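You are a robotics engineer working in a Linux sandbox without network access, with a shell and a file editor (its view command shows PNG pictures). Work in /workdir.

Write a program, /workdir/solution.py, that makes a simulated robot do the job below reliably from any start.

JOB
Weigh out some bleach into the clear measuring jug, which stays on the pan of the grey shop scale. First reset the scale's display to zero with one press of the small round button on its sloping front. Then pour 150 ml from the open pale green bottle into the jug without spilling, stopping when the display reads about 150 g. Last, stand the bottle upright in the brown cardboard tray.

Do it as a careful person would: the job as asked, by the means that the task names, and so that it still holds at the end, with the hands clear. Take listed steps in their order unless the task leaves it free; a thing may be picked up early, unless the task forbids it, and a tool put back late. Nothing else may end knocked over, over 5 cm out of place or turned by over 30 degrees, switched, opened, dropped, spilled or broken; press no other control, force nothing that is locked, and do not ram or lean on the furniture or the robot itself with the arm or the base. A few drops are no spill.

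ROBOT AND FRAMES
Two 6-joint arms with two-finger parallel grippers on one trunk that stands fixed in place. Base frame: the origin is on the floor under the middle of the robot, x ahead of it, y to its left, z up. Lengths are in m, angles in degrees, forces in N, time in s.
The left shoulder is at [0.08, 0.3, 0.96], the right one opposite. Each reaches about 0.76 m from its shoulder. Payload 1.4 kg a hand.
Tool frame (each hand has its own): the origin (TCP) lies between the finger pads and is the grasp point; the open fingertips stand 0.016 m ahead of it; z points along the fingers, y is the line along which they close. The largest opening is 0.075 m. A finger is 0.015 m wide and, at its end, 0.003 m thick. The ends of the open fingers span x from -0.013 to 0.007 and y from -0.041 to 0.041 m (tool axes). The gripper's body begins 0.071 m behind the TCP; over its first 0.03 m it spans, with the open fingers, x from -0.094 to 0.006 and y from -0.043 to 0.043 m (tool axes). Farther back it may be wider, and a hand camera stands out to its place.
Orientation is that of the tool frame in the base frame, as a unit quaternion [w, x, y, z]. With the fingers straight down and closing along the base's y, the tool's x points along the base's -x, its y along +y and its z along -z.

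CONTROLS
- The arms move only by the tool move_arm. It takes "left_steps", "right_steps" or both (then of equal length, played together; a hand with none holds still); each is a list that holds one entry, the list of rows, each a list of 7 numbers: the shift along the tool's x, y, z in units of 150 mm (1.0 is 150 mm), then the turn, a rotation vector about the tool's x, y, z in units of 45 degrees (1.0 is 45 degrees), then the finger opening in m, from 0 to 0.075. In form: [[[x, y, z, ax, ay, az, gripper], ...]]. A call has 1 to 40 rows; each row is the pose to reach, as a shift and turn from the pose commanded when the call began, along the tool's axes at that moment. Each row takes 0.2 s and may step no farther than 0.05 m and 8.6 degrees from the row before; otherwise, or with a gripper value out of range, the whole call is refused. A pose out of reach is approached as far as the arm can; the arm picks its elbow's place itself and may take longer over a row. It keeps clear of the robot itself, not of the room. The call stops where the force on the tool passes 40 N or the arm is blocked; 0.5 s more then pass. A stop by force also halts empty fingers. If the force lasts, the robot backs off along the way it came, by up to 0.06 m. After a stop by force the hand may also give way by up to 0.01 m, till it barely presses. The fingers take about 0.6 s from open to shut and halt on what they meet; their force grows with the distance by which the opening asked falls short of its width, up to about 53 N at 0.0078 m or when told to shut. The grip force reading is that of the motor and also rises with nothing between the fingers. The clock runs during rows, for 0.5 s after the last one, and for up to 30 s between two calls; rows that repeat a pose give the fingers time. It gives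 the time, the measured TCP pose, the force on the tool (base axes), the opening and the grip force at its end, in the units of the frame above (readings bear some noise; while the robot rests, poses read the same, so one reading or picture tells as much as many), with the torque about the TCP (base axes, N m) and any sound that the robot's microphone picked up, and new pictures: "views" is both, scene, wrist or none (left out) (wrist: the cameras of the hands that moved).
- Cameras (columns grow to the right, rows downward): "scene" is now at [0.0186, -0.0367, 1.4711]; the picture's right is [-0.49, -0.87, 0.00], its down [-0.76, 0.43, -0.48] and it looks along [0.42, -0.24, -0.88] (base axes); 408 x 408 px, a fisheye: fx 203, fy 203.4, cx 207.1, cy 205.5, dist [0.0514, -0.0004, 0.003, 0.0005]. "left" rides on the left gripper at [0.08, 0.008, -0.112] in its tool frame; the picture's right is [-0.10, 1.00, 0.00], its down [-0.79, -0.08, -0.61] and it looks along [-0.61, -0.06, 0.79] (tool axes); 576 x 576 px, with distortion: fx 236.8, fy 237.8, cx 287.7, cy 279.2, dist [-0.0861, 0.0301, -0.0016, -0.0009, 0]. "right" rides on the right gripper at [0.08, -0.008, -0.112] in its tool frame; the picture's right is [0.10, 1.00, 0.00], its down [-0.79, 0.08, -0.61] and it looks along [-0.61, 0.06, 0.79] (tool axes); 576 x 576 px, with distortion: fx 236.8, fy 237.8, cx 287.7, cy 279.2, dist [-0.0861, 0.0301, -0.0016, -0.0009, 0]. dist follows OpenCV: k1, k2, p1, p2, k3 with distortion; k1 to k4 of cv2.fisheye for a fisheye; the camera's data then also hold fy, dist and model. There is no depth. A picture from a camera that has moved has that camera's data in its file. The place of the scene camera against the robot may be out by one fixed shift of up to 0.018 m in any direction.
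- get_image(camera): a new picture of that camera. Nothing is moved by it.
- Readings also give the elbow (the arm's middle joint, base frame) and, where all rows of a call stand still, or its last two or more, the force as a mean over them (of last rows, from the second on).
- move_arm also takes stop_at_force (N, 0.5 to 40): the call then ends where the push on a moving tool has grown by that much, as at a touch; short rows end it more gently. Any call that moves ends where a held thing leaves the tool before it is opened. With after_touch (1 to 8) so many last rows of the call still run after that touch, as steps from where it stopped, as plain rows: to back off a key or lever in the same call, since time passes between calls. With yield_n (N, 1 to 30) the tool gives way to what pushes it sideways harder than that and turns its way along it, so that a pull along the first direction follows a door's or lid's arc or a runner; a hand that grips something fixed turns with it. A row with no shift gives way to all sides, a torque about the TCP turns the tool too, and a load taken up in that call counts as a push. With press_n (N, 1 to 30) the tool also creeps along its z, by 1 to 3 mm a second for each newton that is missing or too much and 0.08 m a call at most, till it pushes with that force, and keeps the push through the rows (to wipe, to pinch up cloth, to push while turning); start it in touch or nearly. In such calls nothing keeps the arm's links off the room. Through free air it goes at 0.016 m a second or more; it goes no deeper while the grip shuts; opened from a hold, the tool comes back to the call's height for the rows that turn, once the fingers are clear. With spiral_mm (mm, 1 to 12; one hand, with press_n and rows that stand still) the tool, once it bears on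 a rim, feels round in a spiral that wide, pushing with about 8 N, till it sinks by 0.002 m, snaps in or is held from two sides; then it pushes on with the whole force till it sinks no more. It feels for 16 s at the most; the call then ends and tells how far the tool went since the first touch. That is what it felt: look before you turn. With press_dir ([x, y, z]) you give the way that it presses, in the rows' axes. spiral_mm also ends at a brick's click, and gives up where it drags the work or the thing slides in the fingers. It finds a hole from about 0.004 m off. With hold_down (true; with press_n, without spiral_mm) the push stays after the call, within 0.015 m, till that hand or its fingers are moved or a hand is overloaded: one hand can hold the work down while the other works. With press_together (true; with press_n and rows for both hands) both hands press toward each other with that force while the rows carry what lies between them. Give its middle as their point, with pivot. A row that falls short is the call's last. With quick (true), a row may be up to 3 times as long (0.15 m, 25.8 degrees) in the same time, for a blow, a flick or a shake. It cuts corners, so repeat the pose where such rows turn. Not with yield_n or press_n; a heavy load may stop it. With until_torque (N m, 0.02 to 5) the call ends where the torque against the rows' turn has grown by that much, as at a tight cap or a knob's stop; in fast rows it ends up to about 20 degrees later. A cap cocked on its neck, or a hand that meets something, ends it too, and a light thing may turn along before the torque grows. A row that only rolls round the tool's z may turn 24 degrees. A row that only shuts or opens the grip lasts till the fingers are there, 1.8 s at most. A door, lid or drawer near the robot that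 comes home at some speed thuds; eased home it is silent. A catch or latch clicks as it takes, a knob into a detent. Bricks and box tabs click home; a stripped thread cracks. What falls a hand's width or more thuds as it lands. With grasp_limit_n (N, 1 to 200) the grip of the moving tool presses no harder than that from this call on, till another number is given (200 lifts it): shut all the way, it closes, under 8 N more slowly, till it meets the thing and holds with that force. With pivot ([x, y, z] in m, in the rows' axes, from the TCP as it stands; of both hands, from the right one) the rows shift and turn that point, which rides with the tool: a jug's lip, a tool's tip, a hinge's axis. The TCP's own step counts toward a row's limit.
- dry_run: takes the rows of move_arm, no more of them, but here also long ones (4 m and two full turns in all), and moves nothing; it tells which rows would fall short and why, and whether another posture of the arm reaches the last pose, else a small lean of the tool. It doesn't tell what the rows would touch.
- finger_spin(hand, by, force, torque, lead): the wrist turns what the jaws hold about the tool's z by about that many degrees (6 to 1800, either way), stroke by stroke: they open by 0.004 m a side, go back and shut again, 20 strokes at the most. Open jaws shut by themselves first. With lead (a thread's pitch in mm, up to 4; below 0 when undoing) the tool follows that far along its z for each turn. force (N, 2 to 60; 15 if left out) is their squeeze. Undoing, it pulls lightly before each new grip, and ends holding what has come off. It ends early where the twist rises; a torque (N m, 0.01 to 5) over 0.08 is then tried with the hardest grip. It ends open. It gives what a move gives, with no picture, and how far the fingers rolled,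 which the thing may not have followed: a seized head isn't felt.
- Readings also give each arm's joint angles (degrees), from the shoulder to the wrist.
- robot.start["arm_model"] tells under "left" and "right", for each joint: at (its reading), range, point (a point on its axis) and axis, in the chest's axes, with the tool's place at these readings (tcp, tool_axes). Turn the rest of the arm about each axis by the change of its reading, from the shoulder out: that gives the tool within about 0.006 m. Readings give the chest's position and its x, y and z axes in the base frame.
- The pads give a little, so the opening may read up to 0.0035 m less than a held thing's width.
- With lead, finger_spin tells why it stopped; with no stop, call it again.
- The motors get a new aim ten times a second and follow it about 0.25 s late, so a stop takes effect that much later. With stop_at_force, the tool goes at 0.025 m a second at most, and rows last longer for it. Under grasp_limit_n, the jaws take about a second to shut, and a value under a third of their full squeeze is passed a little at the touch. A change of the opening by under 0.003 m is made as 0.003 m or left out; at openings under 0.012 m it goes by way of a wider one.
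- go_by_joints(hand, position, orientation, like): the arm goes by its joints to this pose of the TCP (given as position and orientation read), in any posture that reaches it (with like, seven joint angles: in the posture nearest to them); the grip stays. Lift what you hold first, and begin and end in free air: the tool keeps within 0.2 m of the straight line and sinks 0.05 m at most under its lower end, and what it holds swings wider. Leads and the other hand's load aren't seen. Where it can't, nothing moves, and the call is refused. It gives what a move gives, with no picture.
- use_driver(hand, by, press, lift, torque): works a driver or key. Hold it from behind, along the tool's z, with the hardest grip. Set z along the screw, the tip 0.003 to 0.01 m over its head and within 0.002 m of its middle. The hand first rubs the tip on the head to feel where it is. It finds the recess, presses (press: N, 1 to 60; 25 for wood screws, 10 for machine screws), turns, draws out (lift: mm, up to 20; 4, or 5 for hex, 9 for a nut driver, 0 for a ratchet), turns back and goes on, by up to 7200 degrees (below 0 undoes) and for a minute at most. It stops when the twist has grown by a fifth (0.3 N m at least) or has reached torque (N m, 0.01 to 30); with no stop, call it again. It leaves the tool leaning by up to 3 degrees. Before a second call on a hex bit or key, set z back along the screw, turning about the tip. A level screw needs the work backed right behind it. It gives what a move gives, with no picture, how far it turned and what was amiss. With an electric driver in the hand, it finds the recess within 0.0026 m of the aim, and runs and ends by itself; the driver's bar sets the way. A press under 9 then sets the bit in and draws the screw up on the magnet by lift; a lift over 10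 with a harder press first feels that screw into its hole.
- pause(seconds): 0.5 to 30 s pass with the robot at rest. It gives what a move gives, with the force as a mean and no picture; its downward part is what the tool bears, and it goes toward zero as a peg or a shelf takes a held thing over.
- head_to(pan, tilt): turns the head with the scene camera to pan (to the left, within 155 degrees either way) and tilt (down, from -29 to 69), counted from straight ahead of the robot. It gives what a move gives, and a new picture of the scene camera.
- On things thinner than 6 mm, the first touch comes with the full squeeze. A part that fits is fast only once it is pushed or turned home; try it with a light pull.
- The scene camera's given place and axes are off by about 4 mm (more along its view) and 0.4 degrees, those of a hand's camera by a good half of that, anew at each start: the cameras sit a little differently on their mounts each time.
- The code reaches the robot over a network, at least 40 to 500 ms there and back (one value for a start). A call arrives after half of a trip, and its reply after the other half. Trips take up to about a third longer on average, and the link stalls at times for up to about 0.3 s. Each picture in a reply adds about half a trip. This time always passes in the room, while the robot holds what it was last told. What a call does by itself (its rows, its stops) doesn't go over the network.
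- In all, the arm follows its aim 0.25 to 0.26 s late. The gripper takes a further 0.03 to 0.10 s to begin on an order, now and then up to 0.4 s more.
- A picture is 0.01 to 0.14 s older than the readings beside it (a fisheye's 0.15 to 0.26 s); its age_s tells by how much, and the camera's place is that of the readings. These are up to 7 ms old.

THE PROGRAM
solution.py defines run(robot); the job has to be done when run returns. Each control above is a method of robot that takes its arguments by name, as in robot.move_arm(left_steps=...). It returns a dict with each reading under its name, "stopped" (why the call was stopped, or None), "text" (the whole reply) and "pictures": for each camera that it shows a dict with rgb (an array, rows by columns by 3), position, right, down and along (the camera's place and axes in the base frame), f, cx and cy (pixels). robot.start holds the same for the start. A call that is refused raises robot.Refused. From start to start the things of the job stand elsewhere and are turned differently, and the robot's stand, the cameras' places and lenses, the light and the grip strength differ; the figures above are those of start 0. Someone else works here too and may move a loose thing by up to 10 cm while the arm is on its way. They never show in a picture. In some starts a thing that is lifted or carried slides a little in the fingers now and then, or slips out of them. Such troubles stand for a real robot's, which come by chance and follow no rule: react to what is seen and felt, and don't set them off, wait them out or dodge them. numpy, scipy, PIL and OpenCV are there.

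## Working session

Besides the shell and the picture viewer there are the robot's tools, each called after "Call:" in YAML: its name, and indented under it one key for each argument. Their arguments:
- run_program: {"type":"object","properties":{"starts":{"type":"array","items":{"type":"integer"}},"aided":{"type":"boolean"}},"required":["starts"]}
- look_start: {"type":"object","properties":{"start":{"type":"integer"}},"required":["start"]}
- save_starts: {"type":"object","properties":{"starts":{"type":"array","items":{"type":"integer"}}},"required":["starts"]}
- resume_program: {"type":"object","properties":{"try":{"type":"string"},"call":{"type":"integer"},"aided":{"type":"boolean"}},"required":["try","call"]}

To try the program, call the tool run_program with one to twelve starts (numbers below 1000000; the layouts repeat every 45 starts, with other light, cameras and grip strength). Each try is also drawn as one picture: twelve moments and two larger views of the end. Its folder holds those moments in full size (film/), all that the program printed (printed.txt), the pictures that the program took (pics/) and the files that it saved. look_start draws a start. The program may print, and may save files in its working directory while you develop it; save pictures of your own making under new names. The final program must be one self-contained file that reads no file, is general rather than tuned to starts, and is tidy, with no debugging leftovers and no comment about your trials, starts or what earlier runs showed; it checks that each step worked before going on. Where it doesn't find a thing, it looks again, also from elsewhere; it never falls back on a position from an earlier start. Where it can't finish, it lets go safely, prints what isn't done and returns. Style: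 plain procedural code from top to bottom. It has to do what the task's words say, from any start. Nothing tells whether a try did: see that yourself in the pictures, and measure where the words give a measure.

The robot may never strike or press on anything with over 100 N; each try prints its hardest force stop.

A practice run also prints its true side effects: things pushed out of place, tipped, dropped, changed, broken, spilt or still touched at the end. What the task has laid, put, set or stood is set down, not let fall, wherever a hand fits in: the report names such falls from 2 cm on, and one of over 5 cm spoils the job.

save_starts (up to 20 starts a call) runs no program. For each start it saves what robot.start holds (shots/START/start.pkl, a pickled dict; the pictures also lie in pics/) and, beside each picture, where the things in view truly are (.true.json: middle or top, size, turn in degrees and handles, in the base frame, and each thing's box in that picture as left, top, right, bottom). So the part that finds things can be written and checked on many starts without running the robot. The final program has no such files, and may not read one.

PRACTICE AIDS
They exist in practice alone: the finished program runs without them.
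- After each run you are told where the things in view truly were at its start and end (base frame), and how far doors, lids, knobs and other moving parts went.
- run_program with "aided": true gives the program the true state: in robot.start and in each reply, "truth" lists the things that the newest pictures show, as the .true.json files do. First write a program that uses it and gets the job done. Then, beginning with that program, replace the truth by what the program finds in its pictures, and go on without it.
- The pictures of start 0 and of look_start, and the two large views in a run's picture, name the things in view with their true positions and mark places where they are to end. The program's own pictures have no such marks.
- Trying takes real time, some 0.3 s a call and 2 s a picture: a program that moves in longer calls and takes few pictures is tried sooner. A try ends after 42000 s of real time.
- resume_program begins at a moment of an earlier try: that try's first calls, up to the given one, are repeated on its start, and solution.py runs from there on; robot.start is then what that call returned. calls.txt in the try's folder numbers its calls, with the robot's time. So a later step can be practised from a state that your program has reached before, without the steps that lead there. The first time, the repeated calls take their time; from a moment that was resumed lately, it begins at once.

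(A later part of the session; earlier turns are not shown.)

```bash
cd /workdir && ls dev runs && cat dev/base.py
```

```text
dev:
base.py
cam.py
digs.py
kin.py
lib0.py
mont.py
motion.py
scene.py

runs:
002_start1
005_start2
006_start2
007_start2
008_start2
009_start2
010_start2
import cv2
import numpy as np
from scipy.ndimage import map_coordinates
from scipy.optimize import least_squares
from scipy.spatial.transform import Rotation

UP = np.array([0.0, 0.0, 1.0])
OPEN = 0.075

# Height above the foot and radius of the bottle's outline.
BOTTLE_H = np.array([0, 4, 10, 18, 80, 88, 95, 100, 105, 111, 117, 123, 130, 140, 150,
                     158, 165, 172, 178, 184, 186, 201]) / 1000
BOTTLE_R = np.array([27, 30.5, 33, 34.5, 34.8, 34.6, 33.6, 31.9, 29.7, 28, 29.2, 31.4, 33.1, 33.7, 32.9,
                     31.2, 28.3, 24, 19, 13, 12, 11.8]) / 1000
WAIST, MOUTH = 0.111, 0.201
LABEL = (0.0225, 0.0795)

# The scale, from the point on the counter under its middle.
COUNTER = 0.82
DIGITS = np.array([0.133, 0.0, 0.385])
PAN = np.array([[0.141, 0.158, 0.103], [-0.09, 0.158, 0.103], [-0.09, -0.158, 0.103], [0.141, -0.158, 0.103]])
TRAY_HALF, TRAY_HEIGHT = np.array([0.15, 0.10]), 0.06


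def unit(v):
    return v / np.linalg.norm(v, axis=-1, keepdims=True)


def across(axis):
    """Two unit vectors square to the axis and to each other."""
    first = unit(np.cross(axis, np.eye(3)[np.argmin(np.abs(axis))]))
    return first, np.cross(axis, first)


def turn(axis, degrees):
    return Rotation.from_rotvec(unit(np.asarray(axis, float)) * np.radians(degrees)).as_matrix()


def tool_axes(azimuth, pitch, roll=0.0):
    """Tool axes for fingers that point to the azimuth and by pitch below the level."""
    return Rotation.from_euler("ZYZ", [azimuth, 90 + pitch, roll], degrees=True).as_matrix()


def pose_of(reply, hand):
    w, x, y, z = reply[hand + "_orientation"]
    return np.array(reply[hand + "_position"], float), Rotation.from_quat([x, y, z, w]).as_matrix()


def camera_axes(pic):
    return np.array([pic["right"], pic["down"], pic["along"]], float)


def project(pic, points):
    x, y, z = np.moveaxis((np.asarray(points, float) - pic["position"]) @ camera_axes(pic).T, -1, 0)
    k = pic["dist"]
    if pic["model"] == "fisheye":
        r = np.maximum(np.hypot(x, y), 1e-9)
        t = np.arctan2(r, z)
        gain = t * np.polyval([k[3], k[2], k[1], k[0], 1], t * t) / r
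        u, v = x * gain, y * gain
    else:
        a, b = x / np.maximum(z, 1e-3), y / np.maximum(z, 1e-3)
        r2 = a * a + b * b
        gain = np.polyval([k[4], k[1], k[0], 1], r2)
        u = a * gain + 2 * k[2] * a * b + k[3] * (r2 + 2 * a * a)
        v = b * gain + k[2] * (r2 + 2 * b * b) + 2 * k[3] * a * b
    return np.stack([pic["cx"] + pic["f"] * u, pic["cy"] + pic["fy"] * v], -1)


def rays(pic, pixels):
    pixels = np.asarray(pixels, float)
    matrix = np.array([[pic["f"], 0, pic["cx"]], [0, pic["fy"], pic["cy"]], [0, 0, 1]])
    undistort = cv2.fisheye.undistortPoints if pic["model"] == "fisheye" else cv2.undistortPoints
    flat = undistort(pixels.reshape(-1, 1, 2), matrix, np.array(pic["dist"], float)).reshape(-1, 2)
    return unit(np.c_[flat, np.ones(len(flat))] @ camera_axes(pic)).reshape(pixels.shape[:-1] + (3,))


def sample(image, pixels):
    return map_coordinates(image, [pixels[..., 1], pixels[..., 0]], order=1, mode="nearest")


def balanced(pic, blur=0.6):
    """The picture with the colour cast taken out, so that the room is grey."""
    rgb = cv2.GaussianBlur(pic["rgb"].astype(np.float32), (0, 0), blur)
    lit = rgb[::4, ::4][rgb[::4, ::4].mean(2) > 35]
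    return rgb / np.median(lit / lit.mean(1, keepdims=True), axis=0)


def greenness(pic, blur=0.6):
    rgb = balanced(pic, blur)
    return (rgb[..., 1] - 0.5 * (rgb[..., 0] + rgb[..., 2])) / (rgb.mean(2) + 20)


def silhouette(eye, foot, axis, heights, radii, slopes):
    """Points and outward normals where a turned shape's sides are seen edge on."""
    offset = eye - foot
    level = offset @ axis
    toward = offset - level * axis
    distance = np.linalg.norm(toward)
    toward /= distance
    cosine = np.clip((radii - slopes * (heights - level)) / distance, -1, 1)[:, None]
    side = np.sqrt(1 - cosine ** 2) * np.cross(axis, toward)
    outward = np.vstack([cosine * toward + side, cosine * toward - side])
    heights, radii, slopes = (np.tile(v, 2)[:, None] for v in (heights, radii, slopes))
    return foot + heights * axis + radii * outward, unit(outward - slopes * axis)


def bottle_outline(eye, foot, axis):
    """The borders of the bottle's green parts, with normals that point away from the green."""
    heights = np.r_[0.008, 0.013, 0.018, np.arange(0.085, 0.182, 0.004), 0.191, 0.196]
    radii = np.interp(heights, BOTTLE_H, BOTTLE_R)
    slopes = (np.interp(heights + 0.002, BOTTLE_H, BOTTLE_R) - np.interp(heights - 0.002, BOTTLE_H, BOTTLE_R)) / 0.004
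    points, normals = silhouette(eye, foot, axis, heights, radii, slopes)
    level = (eye - foot) @ axis
    toward = unit(eye - foot - level * axis)
    angles = np.linspace(-0.9, 0.9, 7)[:, None]
    for height, radius, facing, sign in ((MOUTH, 0.0112, np.sign(MOUTH - level), 1), (0.001, 0.0285, np.sign(level), -1),
                                         (LABEL[0], 0.0348, 1, 1), (LABEL[1], 0.0348, 1, -1)):
        ring = foot + height * axis + radius * (facing * np.cos(angles) * toward + np.sin(angles) * np.cross(axis, toward))
        sight = unit(ring - eye)
        points = np.vstack([points, ring])
        normals = np.vstack([normals, sign * unit(axis - (sight @ axis)[:, None] * sight)])
    return points, normals


def grid(*spans):
    return np.stack(np.meshgrid(*spans, indexing="ij"), -1).reshape(-1, len(spans))


def best_bottle_shift(pic, green, foot, axis, shifts, band):
    """The shift of the bottle that puts most green just inside its outline and least just outside, with that contrast."""
    points, normals = bottle_outline(pic["position"], foot, axis)
    soft = cv2.GaussianBlur(green, (0, 0), 0.4 * band * pic["f"] / np.linalg.norm(foot + WAIST * axis - pic["position"]))
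    moved = points + shifts[:, None]
    score = (sample(soft, project(pic, moved - band * normals)) - sample(soft, project(pic, moved + band * normals))).mean(1)
    return shifts[np.argmax(score)], score.max()


def fit_bottle(pic, foot, axis, search=0.03, lean=5.0):
    """Fit the bottle's outline near a guess; gives foot, axis and the share of the outline that was seen."""
    green = np.clip(greenness(pic), 0, 0.14)
    eye = pic["position"]
    step = max(0.004, search / 10)
    span = np.arange(-search, search + 1e-6, step)
    sight = unit(foot + WAIST * axis - eye)
    shifts = grid(span[::2], span, span) @ np.array([sight, *across(sight)])
    middle = foot + WAIST * axis + best_bottle_shift(pic, green, foot, axis, shifts, step)[0]
    pixel = np.linalg.norm(middle - eye) / pic["f"]
    sideways = np.array(across(axis))

    def placed(x):
        tipped = unit(axis + x[3:] @ sideways)
        return middle + x[:3] - WAIST * tipped, tipped

    x = np.zeros(5)
    for reach in (0.012, 0.008, 0.005, 0.003):
        points, normals = bottle_outline(eye, *placed(x))
        pixels = project(pic, points)
        outward = unit(project(pic, points + 0.001 * normals) - pixels)
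        offsets = np.linspace(-1, 1, 33) * max(reach / pixel, 2.0)
        lines = pixels[:, None] + offsets[:, None] * outward[:, None]
        drop = sample(green, lines - 1.5 * outward[:, None]) - sample(green, lines + 1.5 * outward[:, None])
        best = np.argmax(drop * (1 - 0.25 * np.linspace(-1, 1, 33) ** 2), axis=1)
        weight = np.clip(drop - 0.7 * drop[np.arange(len(best)), best, None], 0, None)
        weight *= np.abs(offsets - offsets[best, None]) < 2.5
        edges = pixels + ((weight @ offsets) / (weight.sum(1) + 1e-9))[:, None] * outward
        seen = (drop.max(1) > 0.045) & np.all((edges > 2) & (edges < green.shape[0] - 3), axis=1)

        def misfit(x):
            gaps = ((project(pic, bottle_outline(eye, *placed(x))[0]) - edges) * outward).sum(1)
            return np.r_[gaps * seen, np.degrees(x[3:]) / lean, x[:3] / 0.05]

        fit = least_squares(misfit, x, loss="cauchy", f_scale=max(0.7, 0.25 * reach / pixel),
                            x_scale=[0.01, 0.01, 0.01, 0.1, 0.1], max_nfev=12)
        x = fit.x
    return *placed(x), float(np.mean(seen & (np.abs(fit.fun[:-5]) < 0.6 + 0.0007 / pixel)))
```

```bash
cd /workdir && cat dev/scene.py dev/motion.py dev/cam.py dev/mont.py dev/digs.py dev/kin.py; tail -n 80 solution.py
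```

```text
def brownness(pic):
    rgb = balanced(pic)
    return (rgb[..., 0] - rgb[..., 2]) / (rgb.mean(2) + 20)


def log_grey(pic, blur):
    return np.log(cv2.GaussianBlur(pic["rgb"].astype(np.float32).mean(2), (0, 0), blur) + 15)


def find_digits(pic):
    """The pixel at the middle of the display's glowing digits, or None."""
    rgb = balanced(pic, 1.0)
    glow = (rgb[..., 1] - np.maximum(rgb[..., 0], rgb[..., 2])) * (cv2.erode(rgb[..., 1], np.ones((15, 15))) < 45)
    glow *= greenness(pic, 2.0) > 0.24
    pooled = cv2.GaussianBlur(glow, (0, 0), pic["f"] / 40)
    if pooled.max() < 4:
        return None
    _, labels = cv2.connectedComponents((pooled > 0.25 * pooled.max()).astype(np.uint8))
    rows, columns = np.nonzero(labels == labels.flat[np.argmax(pooled)])
    return np.average(np.c_[columns, rows], axis=0, weights=np.clip(glow[rows, columns], 1e-3, None))


def outline(corners, count):
    """Points along a closed outline, with the direction of the outline at each."""
    corners = np.asarray(corners, float)
    sides = np.roll(corners, -1, axis=0) - corners
    parts = np.linspace(0.06, 0.94, count)[:, None]
    return (corners[:, None] + parts * sides[:, None]).reshape(-1, 3), np.repeat(unit(sides), count, axis=0)


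def edge_steps(pic, image, points, tangents, gap=1.0):
    """The step of the image across each of the model's edges."""
    pixels = project(pic, points)
    normals = unit(project(pic, points + 0.002 * tangents) - pixels)[..., ::-1] * [gap, -gap]
    return sample(image, pixels + normals) - sample(image, pixels - normals)


def find_scale(pic):
    """The point on the counter under the scale's middle, from the display and the edges of the pan, or None."""
    digits = find_digits(pic)
    if digits is None:
        return None
    sight = rays(pic, digits)
    places = pic["position"] + np.arange(0.55, 1.15, 0.003)[:, None] * sight - DIGITS
    places = places[np.abs(places[:, 2] - COUNTER) < 0.04]
    if not len(places):
        return None
    shifts = grid([0.0], np.arange(-0.006, 0.007, 0.003), [-0.003, 0, 0.003])
    places = (places[:, None] + shifts).reshape(-1, 3)
    points, tangents = outline(PAN, 14)
    steps = edge_steps(pic, log_grey(pic, 0.7), places[:, None] + points, tangents)
    score = np.abs(np.tanh(steps / 0.15).reshape(len(places), 4, -1).mean(2)) @ [1, 2, 1, 1] / 5
    return places[np.argmax(score)], score.max()


def counter_map(scale, step):
    """Points on the counter's top, by rows along x and columns along y."""
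    xs, ys = np.arange(-0.26, 0.34, step), np.arange(-0.8, 0.5, step)
    return scale + grid(xs, ys, [0.0]).reshape(len(xs), len(ys), 3)


def find_standing_bottle(pic, scale):
    """The foot of the upright bottle on the counter in a scene picture, or None."""
    green = np.clip(greenness(pic), 0, 0.14)
    feet = counter_map(scale, 0.01).reshape(-1, 3)
    score = sum(sample(green, project(pic, feet + height * UP)) for height in (0.1, 0.12, 0.14, 0.16, 0.18, 0.195))
    score -= 3 * sample(green, project(pic, feet + 0.25 * UP)) + 2 * sample(green, project(pic, feet + 0.03 * UP))
    score[np.linalg.norm(project(pic, feet + 0.15 * UP) - project(pic, scale + DIGITS), axis=1) < 25] = 0
    foot = feet[np.argmax(score)]
    span = np.arange(-0.05, 0.051, 0.002)
    shift, contrast = best_bottle_shift(pic, green, foot, UP, grid(span, span, [0.0]), 0.005)
    return foot + shift, contrast


def find_tray(pic, scale):
    """The middle of the tray on the counter and the azimuth of its long side, or None."""
    step = 0.005
    ground = counter_map(scale, step)
    brown = np.clip((brownness(pic) - 0.15) / 0.2, 0, 1)
    covered = np.minimum(sample(brown, project(pic, ground)), sample(brown, project(pic, ground + TRAY_HEIGHT * UP)))
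    span = np.arange(-42, 43) * step
    offsets = grid(span, span, [0.0])
    best = (0.0, None, None)
    for azimuth in range(0, 180, 3):
        outside = (np.abs((offsets @ turn(UP, azimuth))[:, :2]) - TRAY_HALF).max(1).reshape(len(span), -1)
        inside = np.clip(0.5 - outside / step, 0, 1)
        kernel = (inside - (1 - inside) * (outside < 0.03)) / inside.sum()
        score = cv2.filter2D(covered, -1, kernel, borderType=cv2.BORDER_CONSTANT)
        if score.max() > best[0]:
            best = (score.max(), ground.reshape(-1, 3)[np.argmax(score)], azimuth)
    return best

def rows_between(aim, position, axes, width, speed=0.15, spin=30.0, pivot=None):
    """Rows of move_arm that ease from the aim to a pose, at a top speed in m/s and a top spin in degrees/s."""
    shift = aim[1].T @ (position - aim[0])
    rotation = np.degrees(Rotation.from_matrix(aim[1].T @ axes).as_rotvec())
    seconds = 1.5 * max(np.linalg.norm(shift) / speed, np.linalg.norm(rotation) / spin)
    count = int(np.clip(np.ceil(seconds / 0.2), 1, 40))
    part = np.arange(1, count + 1) / count
    return [[*(s * shift / 0.15).tolist(), *(s * rotation / 45).tolist(), float(width)] for s in part ** 2 * (3 - 2 * part)]

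AIM={}; WIDTH={}
def move(robot, hand, position, axes, width=None, speed=0.15, spin=30.0, rest=0, **options):
    if width is not None: WIDTH[hand]=width
    position=np.asarray(position,float)
    rows=rows_between(AIM[hand],position,axes,WIDTH[hand],speed,spin)
    rows=(rows+rows[-1:]*rest)[:40]
    reply=robot.move_arm(**{hand+'_steps':[rows]},**options)
    short=[k for k in reply if 'out of reach' in k]
    AIM[hand]=pose_of(reply,hand) if reply['stopped'] or short else (position,axes)
    p,R=pose_of(reply,hand)
    print(hand[0],'t',reply['time'],'p',p.round(3),'err',((p-position)*1000).round(1),np.degrees(Rotation.from_matrix(R@axes.T).as_rotvec()).round(1),'F',reply[hand+'_wrist_force'],'w',reply[hand+'_width'],reply[hand+'_grasp_force'],reply['stopped'] or '',[reply[k] for k in short] or '', [v for k,v in reply.items() if 'sound' in k or 'hear' in k] or '')
    return reply
BIAS={h:[np.zeros(3),np.eye(3)] for h in ('left','right')}
def go(robot,h,p,R,**k):
    return move(robot,h,np.asarray(p,float)+BIAS[h][0],BIAS[h][1]@R,**k)
def settle(robot,h,p,R,tol=.003,n=4,**k):
    r=go(robot,h,p,R,**k)
    for i in range(n):
        pm,Rm=pose_of(r,h)
        if np.linalg.norm(pm-p)<tol and Rotation.from_matrix(R@Rm.T).magnitude()<.025: break
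        BIAS[h][0]=BIAS[h][0]+p-pm; BIAS[h][1]=R@Rm.T@BIAS[h][1]
        r=go(robot,h,p,R,**{**k,'views':'none'})
    return r
import numpy as np, cv2, json
np.set_printoptions(precision=4,suppress=True,linewidth=170)
def load(path):
    d=json.load(open(path[:-4]+'.json')); d={k:(np.array(v) if isinstance(v,list) else v) for k,v in d.items()}
    d['rgb']=cv2.imread(path)[:,:,::-1].copy(); return d
def axes(p): return np.array([p['right'],p['down'],p['along']],float)
def project(p,X):
    c=(np.asarray(X,float)-p['position'])@axes(p).T; k=p['dist']
    if p['model']=='fisheye':
        r=np.maximum(np.hypot(c[...,0],c[...,1]),1e-9); t=np.arctan2(r,c[...,2])
        s=t*(1+k[0]*t**2+k[1]*t**4+k[2]*t**6+k[3]*t**8)/r; x,y=c[...,0]*s,c[...,1]*s
    else:
        a,b=c[...,0]/c[...,2],c[...,1]/c[...,2]; r2=a*a+b*b; s=1+k[0]*r2+k[1]*r2**2+k[4]*r2**3
        x=a*s+2*k[2]*a*b+k[3]*(r2+2*a*a); y=b*s+k[2]*(r2+2*b*b)+2*k[3]*a*b
    return np.stack([p['cx']+p['f']*x,p['cy']+p['fy']*y],-1)
def rays(p,uv):
    uv=np.asarray(uv,float); K=np.array([[p['f'],0,p['cx']],[0,p['fy'],p['cy']],[0,0,1]])
    f=cv2.fisheye.undistortPoints if p['model']=='fisheye' else cv2.undistortPoints
    n=f(uv.reshape(-1,1,2),K,np.array(p['dist'],float)).reshape(-1,2)
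    d=np.c_[n,np.ones(len(n))]@axes(p); d/=np.linalg.norm(d,axis=1)[:,None]
    return d.reshape(uv.shape[:-1]+(3,))
def warp(p,X):
    uv=project(p,X).astype(np.float32); return cv2.remap(p['rgb'],uv[...,0],uv[...,1],cv2.INTER_CUBIC)
import sys,cv2,numpy as np
# usage: mont.py out cols scale files...  (wrist pictures are turned upright)
out,cols,sc=sys.argv[1],int(sys.argv[2]),float(sys.argv[3]); ims=[]
for f in sys.argv[4:]:
    im=cv2.imread(f)
    if f.endswith(('left.png','right.png')): im=im[::-1,::-1].copy()
    s=int(576*sc); im=cv2.resize(im,(s,s),interpolation=cv2.INTER_CUBIC if s>im.shape[0] else cv2.INTER_AREA)
    cv2.putText(im,f.split('/')[-1][:-4]+' '+(f.split('/')[1] if f.count('/')>1 else ''),(3,14),0,.45,(0,255,255),1); ims.append(im)
while len(ims)%cols: ims.append(ims[0]*0)
cv2.imwrite(out,np.vstack([np.hstack(ims[i:i+cols]) for i in range(0,len(ims),cols)]))
import cv2,numpy as np,glob,sys
fs=sorted(glob.glob(sys.argv[1]+'/pics/*_right.png'))[-int(sys.argv[2]):]
ims=[cv2.resize(cv2.imread(f)[::-1,::-1][305:345,260:340],None,fx=1.6,fy=1.6,interpolation=cv2.INTER_CUBIC) for f in fs]
while len(ims)%10: ims.append(ims[0]*0)
cv2.imwrite('/workdir/tmp/b.png',np.vstack([np.hstack(ims[i:i+10]) for i in range(0,len(ims),10)]))
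import numpy as np
from scipy.spatial.transform import Rotation as Rot
def fk(model, q):
    R=np.eye(3); t=np.zeros(3); pts=[]; axes=[]
    for a,p,q0,qi in zip(model['axis'],model['point'],model['at'],q):
        a=np.array(a,float); p=np.array(p,float)
        pts.append(R@p+t); axes.append(R@a)
        n=np.linalg.norm(a)
        if n<.5: continue
        Ri=Rot.from_rotvec(a/n*np.radians(qi-q0)).as_matrix()
        t=R@(p-Ri@p)+t; R=R@Ri
    return R@np.array(model['tcp'])+t, R@np.array(model['tool_axes']).T, np.array(pts), np.array(axes)
if __name__=='__main__':
    import pickle
    np.set_printoptions(precision=4,suppress=True)
    for s in (0,1,7):
      d=pickle.load(open(f'/workdir/shots/{s}/start.pkl','rb'))
      for h in ('left','right'):
        m=d['arm_model'][h]
        p,R,pts,ax=fk(m,[0,0,0,90,0,90,0])
        print(s,h,p,R.ravel()); 
        if s==0: print(np.hstack([pts,ax]))
        soft = cv2.GaussianBlur(green, (0, 0), 0.4 * step / pixel)
        score = (sample(soft, project(pic, points - step * normals + shifts))
                 - sample(soft, project(pic, points + step * normals + shifts))).mean(1)
        middle = middle + shifts[np.argmax(score), 0]
    sideways = np.array(across(axis))

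    def placed(x):
        tipped = unit(axis + x[3:] @ sideways)
        return middle + x[:3] - WAIST * tipped, tipped

    x = np.zeros(5)
    for reach in (0.012, 0.008, 0.005, 0.003):
        points, normals = bottle_outline(eye, *placed(x))
        pixels = project(pic, points)
        outward = unit(project(pic, points + 0.001 * normals) - pixels)
        offsets = np.linspace(-1, 1, 33) * max(reach / pixel, 2.0)
        lines = pixels[:, None] + offsets[:, None] * outward[:, None]
        drop = sample(green, lines - 1.5 * outward[:, None]) - sample(green, lines + 1.5 * outward[:, None])
        best = np.argmax(drop * (1 - 0.25 * np.linspace(-1, 1, 33) ** 2), axis=1)
        weight = np.clip(drop - 0.7 * drop.max(1, keepdims=True), 0, None)
        weight *= np.abs(offsets - offsets[best, None]) < 2.5
        edges = pixels + ((weight @ offsets) / (weight.sum(1) + 1e-9))[:, None] * outward
        seen = (drop.max(1) > 0.045) & np.all((edges > 2) & (edges < green.shape[0] - 3), axis=1)

        def misfit(x):
            gaps = ((project(pic, bottle_outline(eye, *placed(x))[0]) - edges) * outward).sum(1)
            return np.r_[gaps * seen, np.degrees(x[3:]) / lean, x[:3] / 0.05]

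        fit = least_squares(misfit, x, loss="soft_l1", f_scale=0.5, x_scale=[0.01, 0.01, 0.01, 0.1, 0.1], max_nfev=12)
        x = fit.x
    return *placed(x), float(np.mean(seen & (np.abs(fit.fun[:-5]) < 1.2)))

def rows_between(aim, position, axes, width, speed=0.15, spin=30.0, pivot=None):
    """Rows of move_arm that ease from the aim to a pose, at a top speed in m/s and a top spin in degrees/s."""
    shift = aim[1].T @ (position - aim[0])
    rotation = np.degrees(Rotation.from_matrix(aim[1].T @ axes).as_rotvec())
    seconds = 1.5 * max(np.linalg.norm(shift) / speed, np.linalg.norm(rotation) / spin)
    count = int(np.clip(np.ceil(seconds / 0.2), 1, 40))
    part = np.arange(1, count + 1) / count
    return [[*(s * shift / 0.15).tolist(), *(s * rotation / 45).tolist(), float(width)] for s in part ** 2 * (3 - 2 * part)]

AIM={}; WIDTH={}
def move(robot, hand, position, axes, width=None, speed=0.15, spin=30.0, rest=0, **options):
    if width is not None: WIDTH[hand]=width
    position=np.asarray(position,float)
    rows=rows_between(AIM[hand],position,axes,WIDTH[hand],speed,spin)
    rows=(rows+rows[-1:]*rest)[:40]
    reply=robot.move_arm(**{hand+'_steps':[rows]},**options)
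    short=[k for k in reply if 'out of reach' in k]
    AIM[hand]=pose_of(reply,hand) if reply['stopped'] or short else (position,axes)
    p,R=pose_of(reply,hand)
    print(hand[0],'t',reply['time'],'p',p.round(3),'err',((p-position)*1000).round(1),np.degrees(Rotation.from_matrix(R@axes.T).as_rotvec()).round(1),'F',reply[hand+'_wrist_force'],'w',reply[hand+'_width'],reply[hand+'_grasp_force'],reply['stopped'] or '',[reply[k] for k in short] or '', [v for k,v in reply.items() if 'sound' in k or 'hear' in k] or '')
    return reply
BIAS={h:[np.zeros(3),np.eye(3)] for h in ('left','right')}
def go(robot,h,p,R,**k):
    return move(robot,h,np.asarray(p,float)+BIAS[h][0],BIAS[h][1]@R,**k)
def settle(robot,h,p,R,tol=.003,n=4,**k):
    r=go(robot,h,p,R,**k)
    for i in range(n):
        pm,Rm=pose_of(r,h)
        if np.linalg.norm(pm-p)<tol and Rotation.from_matrix(R@Rm.T).magnitude()<.025: break
        BIAS[h][0]=BIAS[h][0]+p-pm; BIAS[h][1]=R@Rm.T@BIAS[h][1]
        r=go(robot,h,p,R,**{**k,'views':'none'})
    return r
import pickle
def run(robot):
    np.set_printoptions(precision=4,suppress=True,linewidth=200)
    r=robot.start
    for h in ('left','right'): AIM[h]=pose_of(r,h); WIDTH[h]=OPEN
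    L=[]
    robot.head_to(pan=0,tilt=45)
    move(robot,'left',[.42,.12,1.12],tool_axes(-15,25))
    move(robot,'right',[.36,-.14,1.13],tool_axes(60,25))
    r=move(robot,'right',[.36,-.04,1.18],tool_axes(80,15),views='both'); L.append(r)
    r=move(robot,'right',[.38,-.06,1.13],tool_axes(80,25),views='both'); L.append(r)
    pickle.dump(L,open('log.pkl','wb'))
    for p,az,pi in [([.51,.27,.94],52,20),([.53,.28,.94],51,15),([.54,.29,.94],51,15),([.55,.30,.94],51,10)]:
        R=tool_axes(az,pi); a=AIM['right']
        d=a[1].T@(np.array(p)-a[0]); v=np.degrees(Rotation.from_matrix(a[1].T@R).as_rotvec())
        print(np.hypot(p[0]-.06,p[1]+.3),pi,robot.dry_run(right_steps=[[[*(d/.15).tolist(),*(v/45).tolist(),.075]]])['text'])
```

View /workdir/start0/pics/000_scene.png

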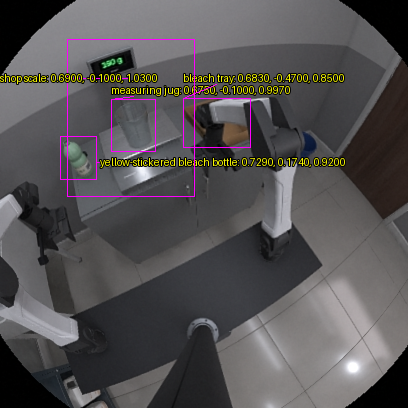

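```bash
cd /workdir && for r in runs/00[5-9]* runs/010*; do echo $r; ls $r; ls $r/pics | grep png | tr '\n' ' '; echo; done; cat shots/2/pics/000_scene.true.json; cat runs/006_start2/printed.txt | head -70
```

```text
runs/005_start2
calls.txt
film
film.png
log.pkl
pics
printed.txt
solution.py
000_left.png 000_right.png 000_scene.png 001_scene.png 004_left.png 005_left.png 006_left.png 008_left.png 009_right.png 010_right.png 011_right.png 012_right.png 014_right.png 015_right.png 016_scene.png 017_right.png 
runs/006_start2
calls.txt
film
film.png
pics
printed.txt
solution.py
000_left.png 000_right.png 000_scene.png 001_scene.png 002_right.png 003_right.png 004_right.png 008_right.png 008_scene.png 009_right.png 009_scene.png 010_right.png 010_scene.png 011_right.png 011_scene.png 012_right.png 012_scene.png 013_right.png 013_scene.png 014_right.png 014_scene.png 016_right.png 018_left.png 019_left.png 021_left.png 022_left.png 023_left.png 024_left.png 024_scene.png 025_left.png 026_left.png 026_scene.png 027_right.png 
runs/007_start2
calls.txt
film
film.png
pics
printed.txt
solution.py
032_right.png 033_right.png 039_left.png 039_scene.png 040_right.png 042_right.png 044_right.png 046_right.png 048_right.png 050_right.png 053_right.png 055_right.png 057_right.png 059_right.png 061_right.png 063_right.png 066_right.png 068_right.png 069_left.png 069_scene.png 070_right.png 072_right.png 074_right.png 076_right.png 078_right.png 080_right.png 083_right.png 085_right.png 087_right.png 089_right.png 092_right.png 094_right.png 096_right.png 
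runs/008_start2
calls.txt
film
film.png
pics
printed.txt
solution.py
076_right.png 078_right.png 081_right.png 083_right.png 085_right.png 087_right.png 089_right.png 091_right.png 094_right.png 096_right.png 098_right.png 100_right.png 102_right.png 104_right.png 107_right.png 109_right.png 111_right.png 113_right.png 116_right.png 118_right.png 120_right.png 122_right.png 125_right.png 127_right.png 129_right.png 132_right.png 134_right.png 
runs/009_start2
calls.txt
film
film.png
pics
printed.txt
solution.py
109_right.png 111_right.png 113_right.png 116_right.png 118_right.png 120_right.png 122_right.png 124_right.png 127_right.png 129_right.png 131_right.png 133_right.png 135_right.png 137_right.png 140_right.png 142_right.png 144_right.png 146_right.png 149_right.png 151_right.png 153_right.png 155_right.png 158_right.png 160_right.png 162_right.png 164_right.png 166_right.png 169_right.png 
runs/010_start2
calls.txt
film
film.png
log.pkl
pics
printed.txt
solution.py
000_left.png 000_right.png 000_scene.png 001_scene.png 005_right.png 005_scene.png 006_right.png 006_scene.png 
{"time_s": 0.0, "things": [{"name": "shop scale tare button", "centre": [0.496, -0.11, 0.884], "handles": [[0.496, -0.11, 0.886]], "moves": "slides", "axis": [0.51, 0.0, -0.86], "now": -0.0, "shut_open": [0.0, 0.002]}, {"name": "yellow-stickered bleach bottle", "centre": [0.679, 0.227, 0.92], "size": [0.07, 0.07, 0.201], "yaw": 48.0, "tilt": 0, "foot_top_z": [0.82, 1.021], "box": [181, 182, 198, 223]}, {"name": "measuring jug", "centre": [0.625, -0.05, 0.997], "size": [0.173, 0.12, 0.145], "yaw": 0.0, "tilt": 0, "foot_top_z": [0.925, 1.07], "handles": [[0.705, -0.05, 1.005]], "box": [239, 182, 274, 232]}, {"name": "tray", "top": [0.673, -0.37, 0.824], "size": [0.292, 0.192], "yaw": -159.0}, {"name":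 "bleach tray", "centre": [0.673, -0.37, 0.85], "size": [0.3, 0.2, 0.06], "yaw": -159.0, "tilt": 0, "foot_top_z": [0.82, 0.88], "box": [285, 206, 355, 271]}, {"name": "shop scale", "centre": [0.64, -0.05, 1.03], "size": [0.32, 0.36, 0.42], "yaw": -90.0, "tilt": 0, "foot_top_z": [0.82, 1.24], "box": [207, 125, 289, 275]}]}r t 3.6 p [ 0.434 -0.161  0.983] err [-1.3 -1.1 -6.3] [-0.1  1.   0.1] F [-0.9, -1.7, -1.3] w 0.075 0.1   
r t 5.2 p [ 0.467 -0.113  0.93 ] err [-3.1 -2.9  1.4] [0.  0.3 0.4] F [-5.1, -3.6, -1.3] w 0.075 0.0   
r t 7.2 p [ 0.469 -0.112  0.93 ] err [-1.9 -2.   1.1] [-0.   0.2  0.2] F [-3.8, -2.2, -0.7] w 0.0 34.2   
r t 8.3 p [ 0.477 -0.111  0.913] err [-4.  -0.6  1.5] [-0.1  0.3  0. ] F [-4.2, -0.6, -0.5] w 0.0 34.0   
r t 9.5 p [ 0.48  -0.11   0.908] err [-3.4  0.2  1.9] [-0.1  0.2  0. ] F [-3.4, -0.2, -1.1] w 0.0 34.3   
r t 10.7 p [ 0.482 -0.11   0.906] err [-4.3  0.4  2.3] [-0.1  0.3  0. ] F [-3.9, -0.6, -0.2] w 0.0 33.9   
r t 11.9 p [ 0.484 -0.11   0.9  ] err [-4.3  0.1  0.6] [-0.2  0.3 -0. ] F [-4.7, -2.1, -0.2] w 0.0 34.0   
r t 13.1 p [ 0.486 -0.11   0.898] err [-4.1  0.   1.9] [-0.2  0.2  0. ] F [-5.0, -0.8, -0.7] w 0.0 34.0   
r t 14.3 p [ 0.487 -0.11   0.897] err [-5.2  0.   3.9] [-0.2  0.3 -0. ] F [-5.4, -1.8, 0.7] w 0.0 33.6   
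r t 15.5 p [ 0.487 -0.11   0.896] err [-6.6  0.   6.3] [-0.1  0.3  0.1] F [-6.7, -3.1, 0.6] w 0.0 33.2   ['click']
r t 16.8 p [ 0.488 -0.11   0.896] err [-8.4  0.1  9.5] [-0.3  0.6  0.1] F [-7.0, -2.5, 2.7] w 0.0 34.1   
time: 16.8
left_position: [0.3989, 0.3009, 0.8846]
left_orientation: [0.004, 0.0, 1.0, -0.004]
left_wrist_force: [-0.3, 1.1, -0.7]
left_mean force: [0.38, 0.08, -0.19]
left_moment: [-0.02, 0.04, 0.0]
left_width: 0.075
left_grasp_force: 0.0
left_joint angles: [-0.3, 26.7, 0.0, 93.3, 59.5, 89.5, -0.3]
left_elbow: [0.1989, 0.3011, 1.1958]
right_position: [0.4876, -0.1099, 0.8955]
right_orientation: [0.234, -0.128, 0.963, 0.03]
right_wrist_force: [-7.0, -2.5, 2.7]
right_mean force: [-9.48, -3.48, 2.24]
right_moment: [0.01, -0.09, -0.04]
right_width: 0.0
right_grasp_force: 34.1
right_joint angles: [24.7, 30.1, 0.0, 87.2, 35.7, 94.4, 8.5]
right_elbow: [0.198, -0.236, 1.188]
right joints allow a turn about the tool's z of: [110.0, -130.0]
chest position: [-0.0, 0.0001, 0.9599]
chest axes: [[1.0, 0.0, 0.0001], [0.0, 1.0, 0.0], [-0.0001, 0.0, 1.0]]
head pan, tilt: [0.1, 38.0]
r t 18.0 p [ 0.467 -0.109  0.933] err [ 1.4  0.7 -4.5] [0.  0.4 0.4] F [5.1, 2.3, -0.4] w 0.0 33.9   
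r t 21.0 p [ 0.421 -0.3    1.044] err [ 0.7  0.5 -6.1] [-0.   0.8 -0.4] F [1.4, 0.6, -2.6] w 0.0749 0.0   
r t 23.5 p [ 0.529 -0.253  1.201] err [-1.4 -2.7  1.1] [-0.4 -0.4 -0.5] F [-5.8, -0.4, -6.7] w 0.0749 0.0   
l t 27.7 p [0.531 0.246 0.976] err [1.  1.1 4.6] [-0.3 -0.3  0.3] F [0.3, 0.7, 2.2] w 0.075 0.1   
bottle [0.6804 0.2286 0.8472] [-0.0006 -0.0653  0.9979] 0.9
l t 29.8 p [0.598 0.232 0.959] err [-2.4  1.5  0.4] [-0.4  0.5  0.2] F [-4.4, 2.0, 0.9] w 0.075 0.0   
bottle [0.681  0.2287 0.8446] [-0.0116 -0.0627  0.998 ] 0.9428571428571428
l t 31.5 p [0.649 0.226 0.96 ] err [-1.1  0.4  4.7] [-0.2 -0.4 -0. ] F [-5.8, 0.6, 0.1] w 0.075 0.1   
bottle [0.6817 0.2298 0.8427] [-0.0113 -0.0627  0.998 ] 0.8285714285714286
l t 32.8 p [0.679 0.223 0.959] err [-1.2 -0.2  5.5] [-0.3 -0.5  0. ] F [-1.4, 1.3, 0.7] w 0.075 0.0   
bottle [0.6837 0.2309 0.8406] [-0.0301 -0.06    0.9977] 0.6285714285714286
l t 33.7 p [0.681 0.224 0.961] err [ 0.7 -0.5  9.3] [-0.3 -0.7  0.3] F [2.5, 0.8, 3.0] w 0.075 0.1   
l t 35.9 p [0.682 0.224 0.961] err [ 1.1 -0.7 10. ] [-0.3 -1.   0.2] F [-1.9, -0.2, 1.3] w 0.0605 47.6   
in hand: waist [ 6.5 -2.  10.9] axis [-0.978 -0.015 -0.206] 0.32857142857142857
l t 38.2 p [0.679 0.224 0.963] err [ -1.7  -0.5 -18.2] [0.1 1.6 0.3] F [0.5, 0.1, -2.3] w 0.0605 48.2   
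in hand: waist [ 7.9 -2.3  9.5] axis [-0.963 -0.013 -0.269] 0.37142857142857144
l t 42.1 p [0.575 0.154 1.057] err [ -4.7   3.8 -42.6] [2.1 6.1 0.3] F [1.5, 0.6, -5.9] w 0.0605 47.7   
in hand: waist [ 8.6 -1.9  8.6] axis [-0.961 -0.004 -0.275] 0.3142857142857143
time: 42.1
left_position: [0.5753, 0.1538, 1.0574]
left_orientation: [0.559, 0.108, 0.819, -0.069]
left_wrist_force: [1.5, 0.6, -5.9]
left_mean force: [1.91, 0.09, -5.55]
left_moment: [0.03, -0.15, -0.01]
left_width: 0.0605
left_grasp_force: 47.7
left_joint angles: [16.4, 12.7, 0.0, 98.1, 0.7, 91.7, 0.2]
left_elbow: [0.1352, 0.278, 1.218]
right_position: [0.5286, -0.2527, 1.2012]
right_orientation: [0.491, -0.186, 0.845, 0.103]
right_wrist_force: [-5.1, -0.4, -5.3]
right_mean force: [-4.41, -0.52, -4.67]
right_moment: [-0.02, -0.08, -0.04]
right_width: 0.0749
right_grasp_force: 0.0
right_joint angles: [-0.4, 15.1, 0.0, 53.1, 54.0, 68.8, -13.4]
```

```bash
cd /workdir && python3 dev/mont.py tmp/a.png 3 0.9 runs/006_start2/pics/002_right.png runs/006_start2/pics/003_right.png runs/006_start2/pics/016_right.png runs/006_start2/pics/026_scene.png runs/007_start2/pics/033_right.png runs/009_start2/pics/129_right.png; cat runs/006_start2/solution.py | sed -n '/^def run/,$p'; cat runs/009_start2/solution.py | sed -n '/^def run/,$p';  cat runs/007_start2/solution.py | sed -n '/^def run/,$p'
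```

```text
def run(robot):
    np.set_printoptions(precision=4,suppress=True,linewidth=200)
    r=robot.start; T={t['name']:t for t in r['truth']}
    for h in ('left','right'): AIM[h]=pose_of(r,h); WIDTH[h]=OPEN
    sc=np.array(T['shop scale']['centre']); button=np.array([sc[0]-.144,sc[1]-.06,.886]); n=np.array([-.51,0,.86])
    robot.head_to(pan=0,tilt=38)
    R=tool_axes(15,62)
    move(robot,'right',button+n*.12+[0,-.05,0],R,views='wrist')
    move(robot,'right',button+n*.05,R,views='wrist')
    move(robot,'right',button+n*.05,R,width=0,rest=4,views='wrist')
    for d in (.03,.024,.02,.016,.012,.008,.004,0):
        r=move(robot,'right',button+n*d,R,rest=2,views='both' if d<.021 else 'none')
    print(r['text'])
    move(robot,'right',button+n*.06,R,views='both')
    move(robot,'right',[.42,-.3,1.05],tool_axes(15,50),width=OPEN)
    move(robot,'right',[.53,-.25,1.2],tool_axes(25,30),views='wrist')
    b=np.array(T['yellow-stickered bleach bottle']['centre']); foot=np.array([b[0],b[1],.82]); axis=UP
    az=np.degrees(np.arctan2(b[1]-.3,b[0]-.06)); hd=turn(UP,az)[:,0]
    R=tool_axes(az,20)
    r=move(robot,'left',foot+UP*(WAIST+.04)-.15*hd,R,views='wrist')
    for back in (.08,.03,0,0):
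        foot,axis,q=fit_bottle(r['pictures']['left'],foot,axis)
        print('bottle',foot,axis,q)
        side=unit(np.cross(axis,hd)); fw=np.cross(side,axis)
        R=np.c_[fw,side,axis]@tool_axes(0,15)
        r=move(robot,'left',foot+WAIST*axis-back*fw,R,speed=.08,views='wrist')
    r=move(robot,'left',*AIM['left'],width=0,rest=6,views='both')
    def inhand(r):
        p,R=pose_of(r,'left'); ax=R@[-np.cos(.26),0,-np.sin(.26)]
        f,a,q=fit_bottle(r['pictures']['left'],p-WAIST*ax,ax,search=.02)
        print('in hand: waist',(R.T@(f+WAIST*a-p)*1000).round(1),'axis',(R.T@a).round(3),q)
    inhand(r)
    r=move(robot,'left',AIM['left'][0]+[0,0,.03],AIM['left'][1],speed=.05,rest=3,views='wrist'); inhand(r)
    r=move(robot,'left',[.58,sc[1]+.2,1.1],tool_axes(-15,15),speed=.1,rest=3,views='both'); inhand(r)
    robot.get_image(camera='right')
    print(r['text'])
def run(robot):
    np.set_printoptions(precision=4,suppress=True,linewidth=200)
    r=robot.start; p,R=pose_of(r,'left')
    AIM["left"]=(p-np.array([1.6,-5.7,-44.2])/1000,Rotation.from_rotvec(-np.radians([1.5,6.5,-.4])).as_matrix()@R); WIDTH.update(left=0,right=OPEN)
    m=np.array([-.079,-.002,-.015]); M=np.array([.613,-.03,1.19])
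    R=tool_axes(-20,10,87); BIAS['left']=[AIM['left'][0]-(M-R@m),AIM['left'][1]@R.T]
    pass
    for roll in np.arange(88,104,1.):
        R=tool_axes(-20,10,roll)
        r=go(robot,'left',M-R@m,R)
        r=robot.get_image(camera='right')
        T={t['name'][:6]:t for t in r['truth']}
        print(roll,{k:(t.get('centre'),t.get('tilt')) for k,t in T.items() if k=='yellow'})
    for k in range(8):
        r=robot.pause(seconds=1); print(r['time']); robot.get_image(camera='right')
    R=tool_axes(-20,10,85)
    r=go(robot,'left',M-R@m,R,spin=40)
    for k in range(4):
        robot.get_image(camera='right'); r=robot.pause(seconds=.5)
    print(r['time'])
def run(robot):
    np.set_printoptions(precision=4,suppress=True,linewidth=200)
    AIM['left']=(np.array([.58,.15,1.1]),tool_axes(-15,15)); AIM['right']=(np.array([.53,-.25,1.2]),tool_axes(25,30)); WIDTH.update(left=0,right=OPEN)
    move(robot,'right',[.52,-.21,1.2],tool_axes(34,26),views='wrist')
    m=np.array([-.079,-.002,-.015]); M=np.array([.613,-.03,1.19])
    R=tool_axes(-20,10)
    settle(robot,'left',[.6,.13,1.16],R,speed=.1,tol=.006)
    R=tool_axes(-20,10,40)
    settle(robot,'left',M-R@m,R,speed=.08,spin=15,tol=.004)
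    for roll in np.arange(42,86,2.):
        R=tool_axes(-20,10,roll)
        r=go(robot,'left',M-R@m,R,views='both' if roll in (42,70) else 'none')
        r=robot.get_image(camera='right')
        T={t['name'][:6]:t for t in r['truth']}
        print(roll,r.get('time'),{k:(t.get('centre'),t.get('tilt')) for k,t in T.items() if k=='yellow'}, [ (k,v) for t in r['truth'] for k,v in t.items() if k not in ('name','centre','size','yaw','tilt','foot_top_z','handles','top','moves','axis','now','shut_open')])
    for k in range(5):
        r=robot.pause(seconds=1); print(r['time']); robot.get_image(camera='right')
    R=tool_axes(-20,10,40)
    r=go(robot,'left',M-R@m,R,spin=50)
    for k in range(3):
        robot.get_image(camera='right'); r=robot.pause(seconds=.5)
    print(r['text'])
```

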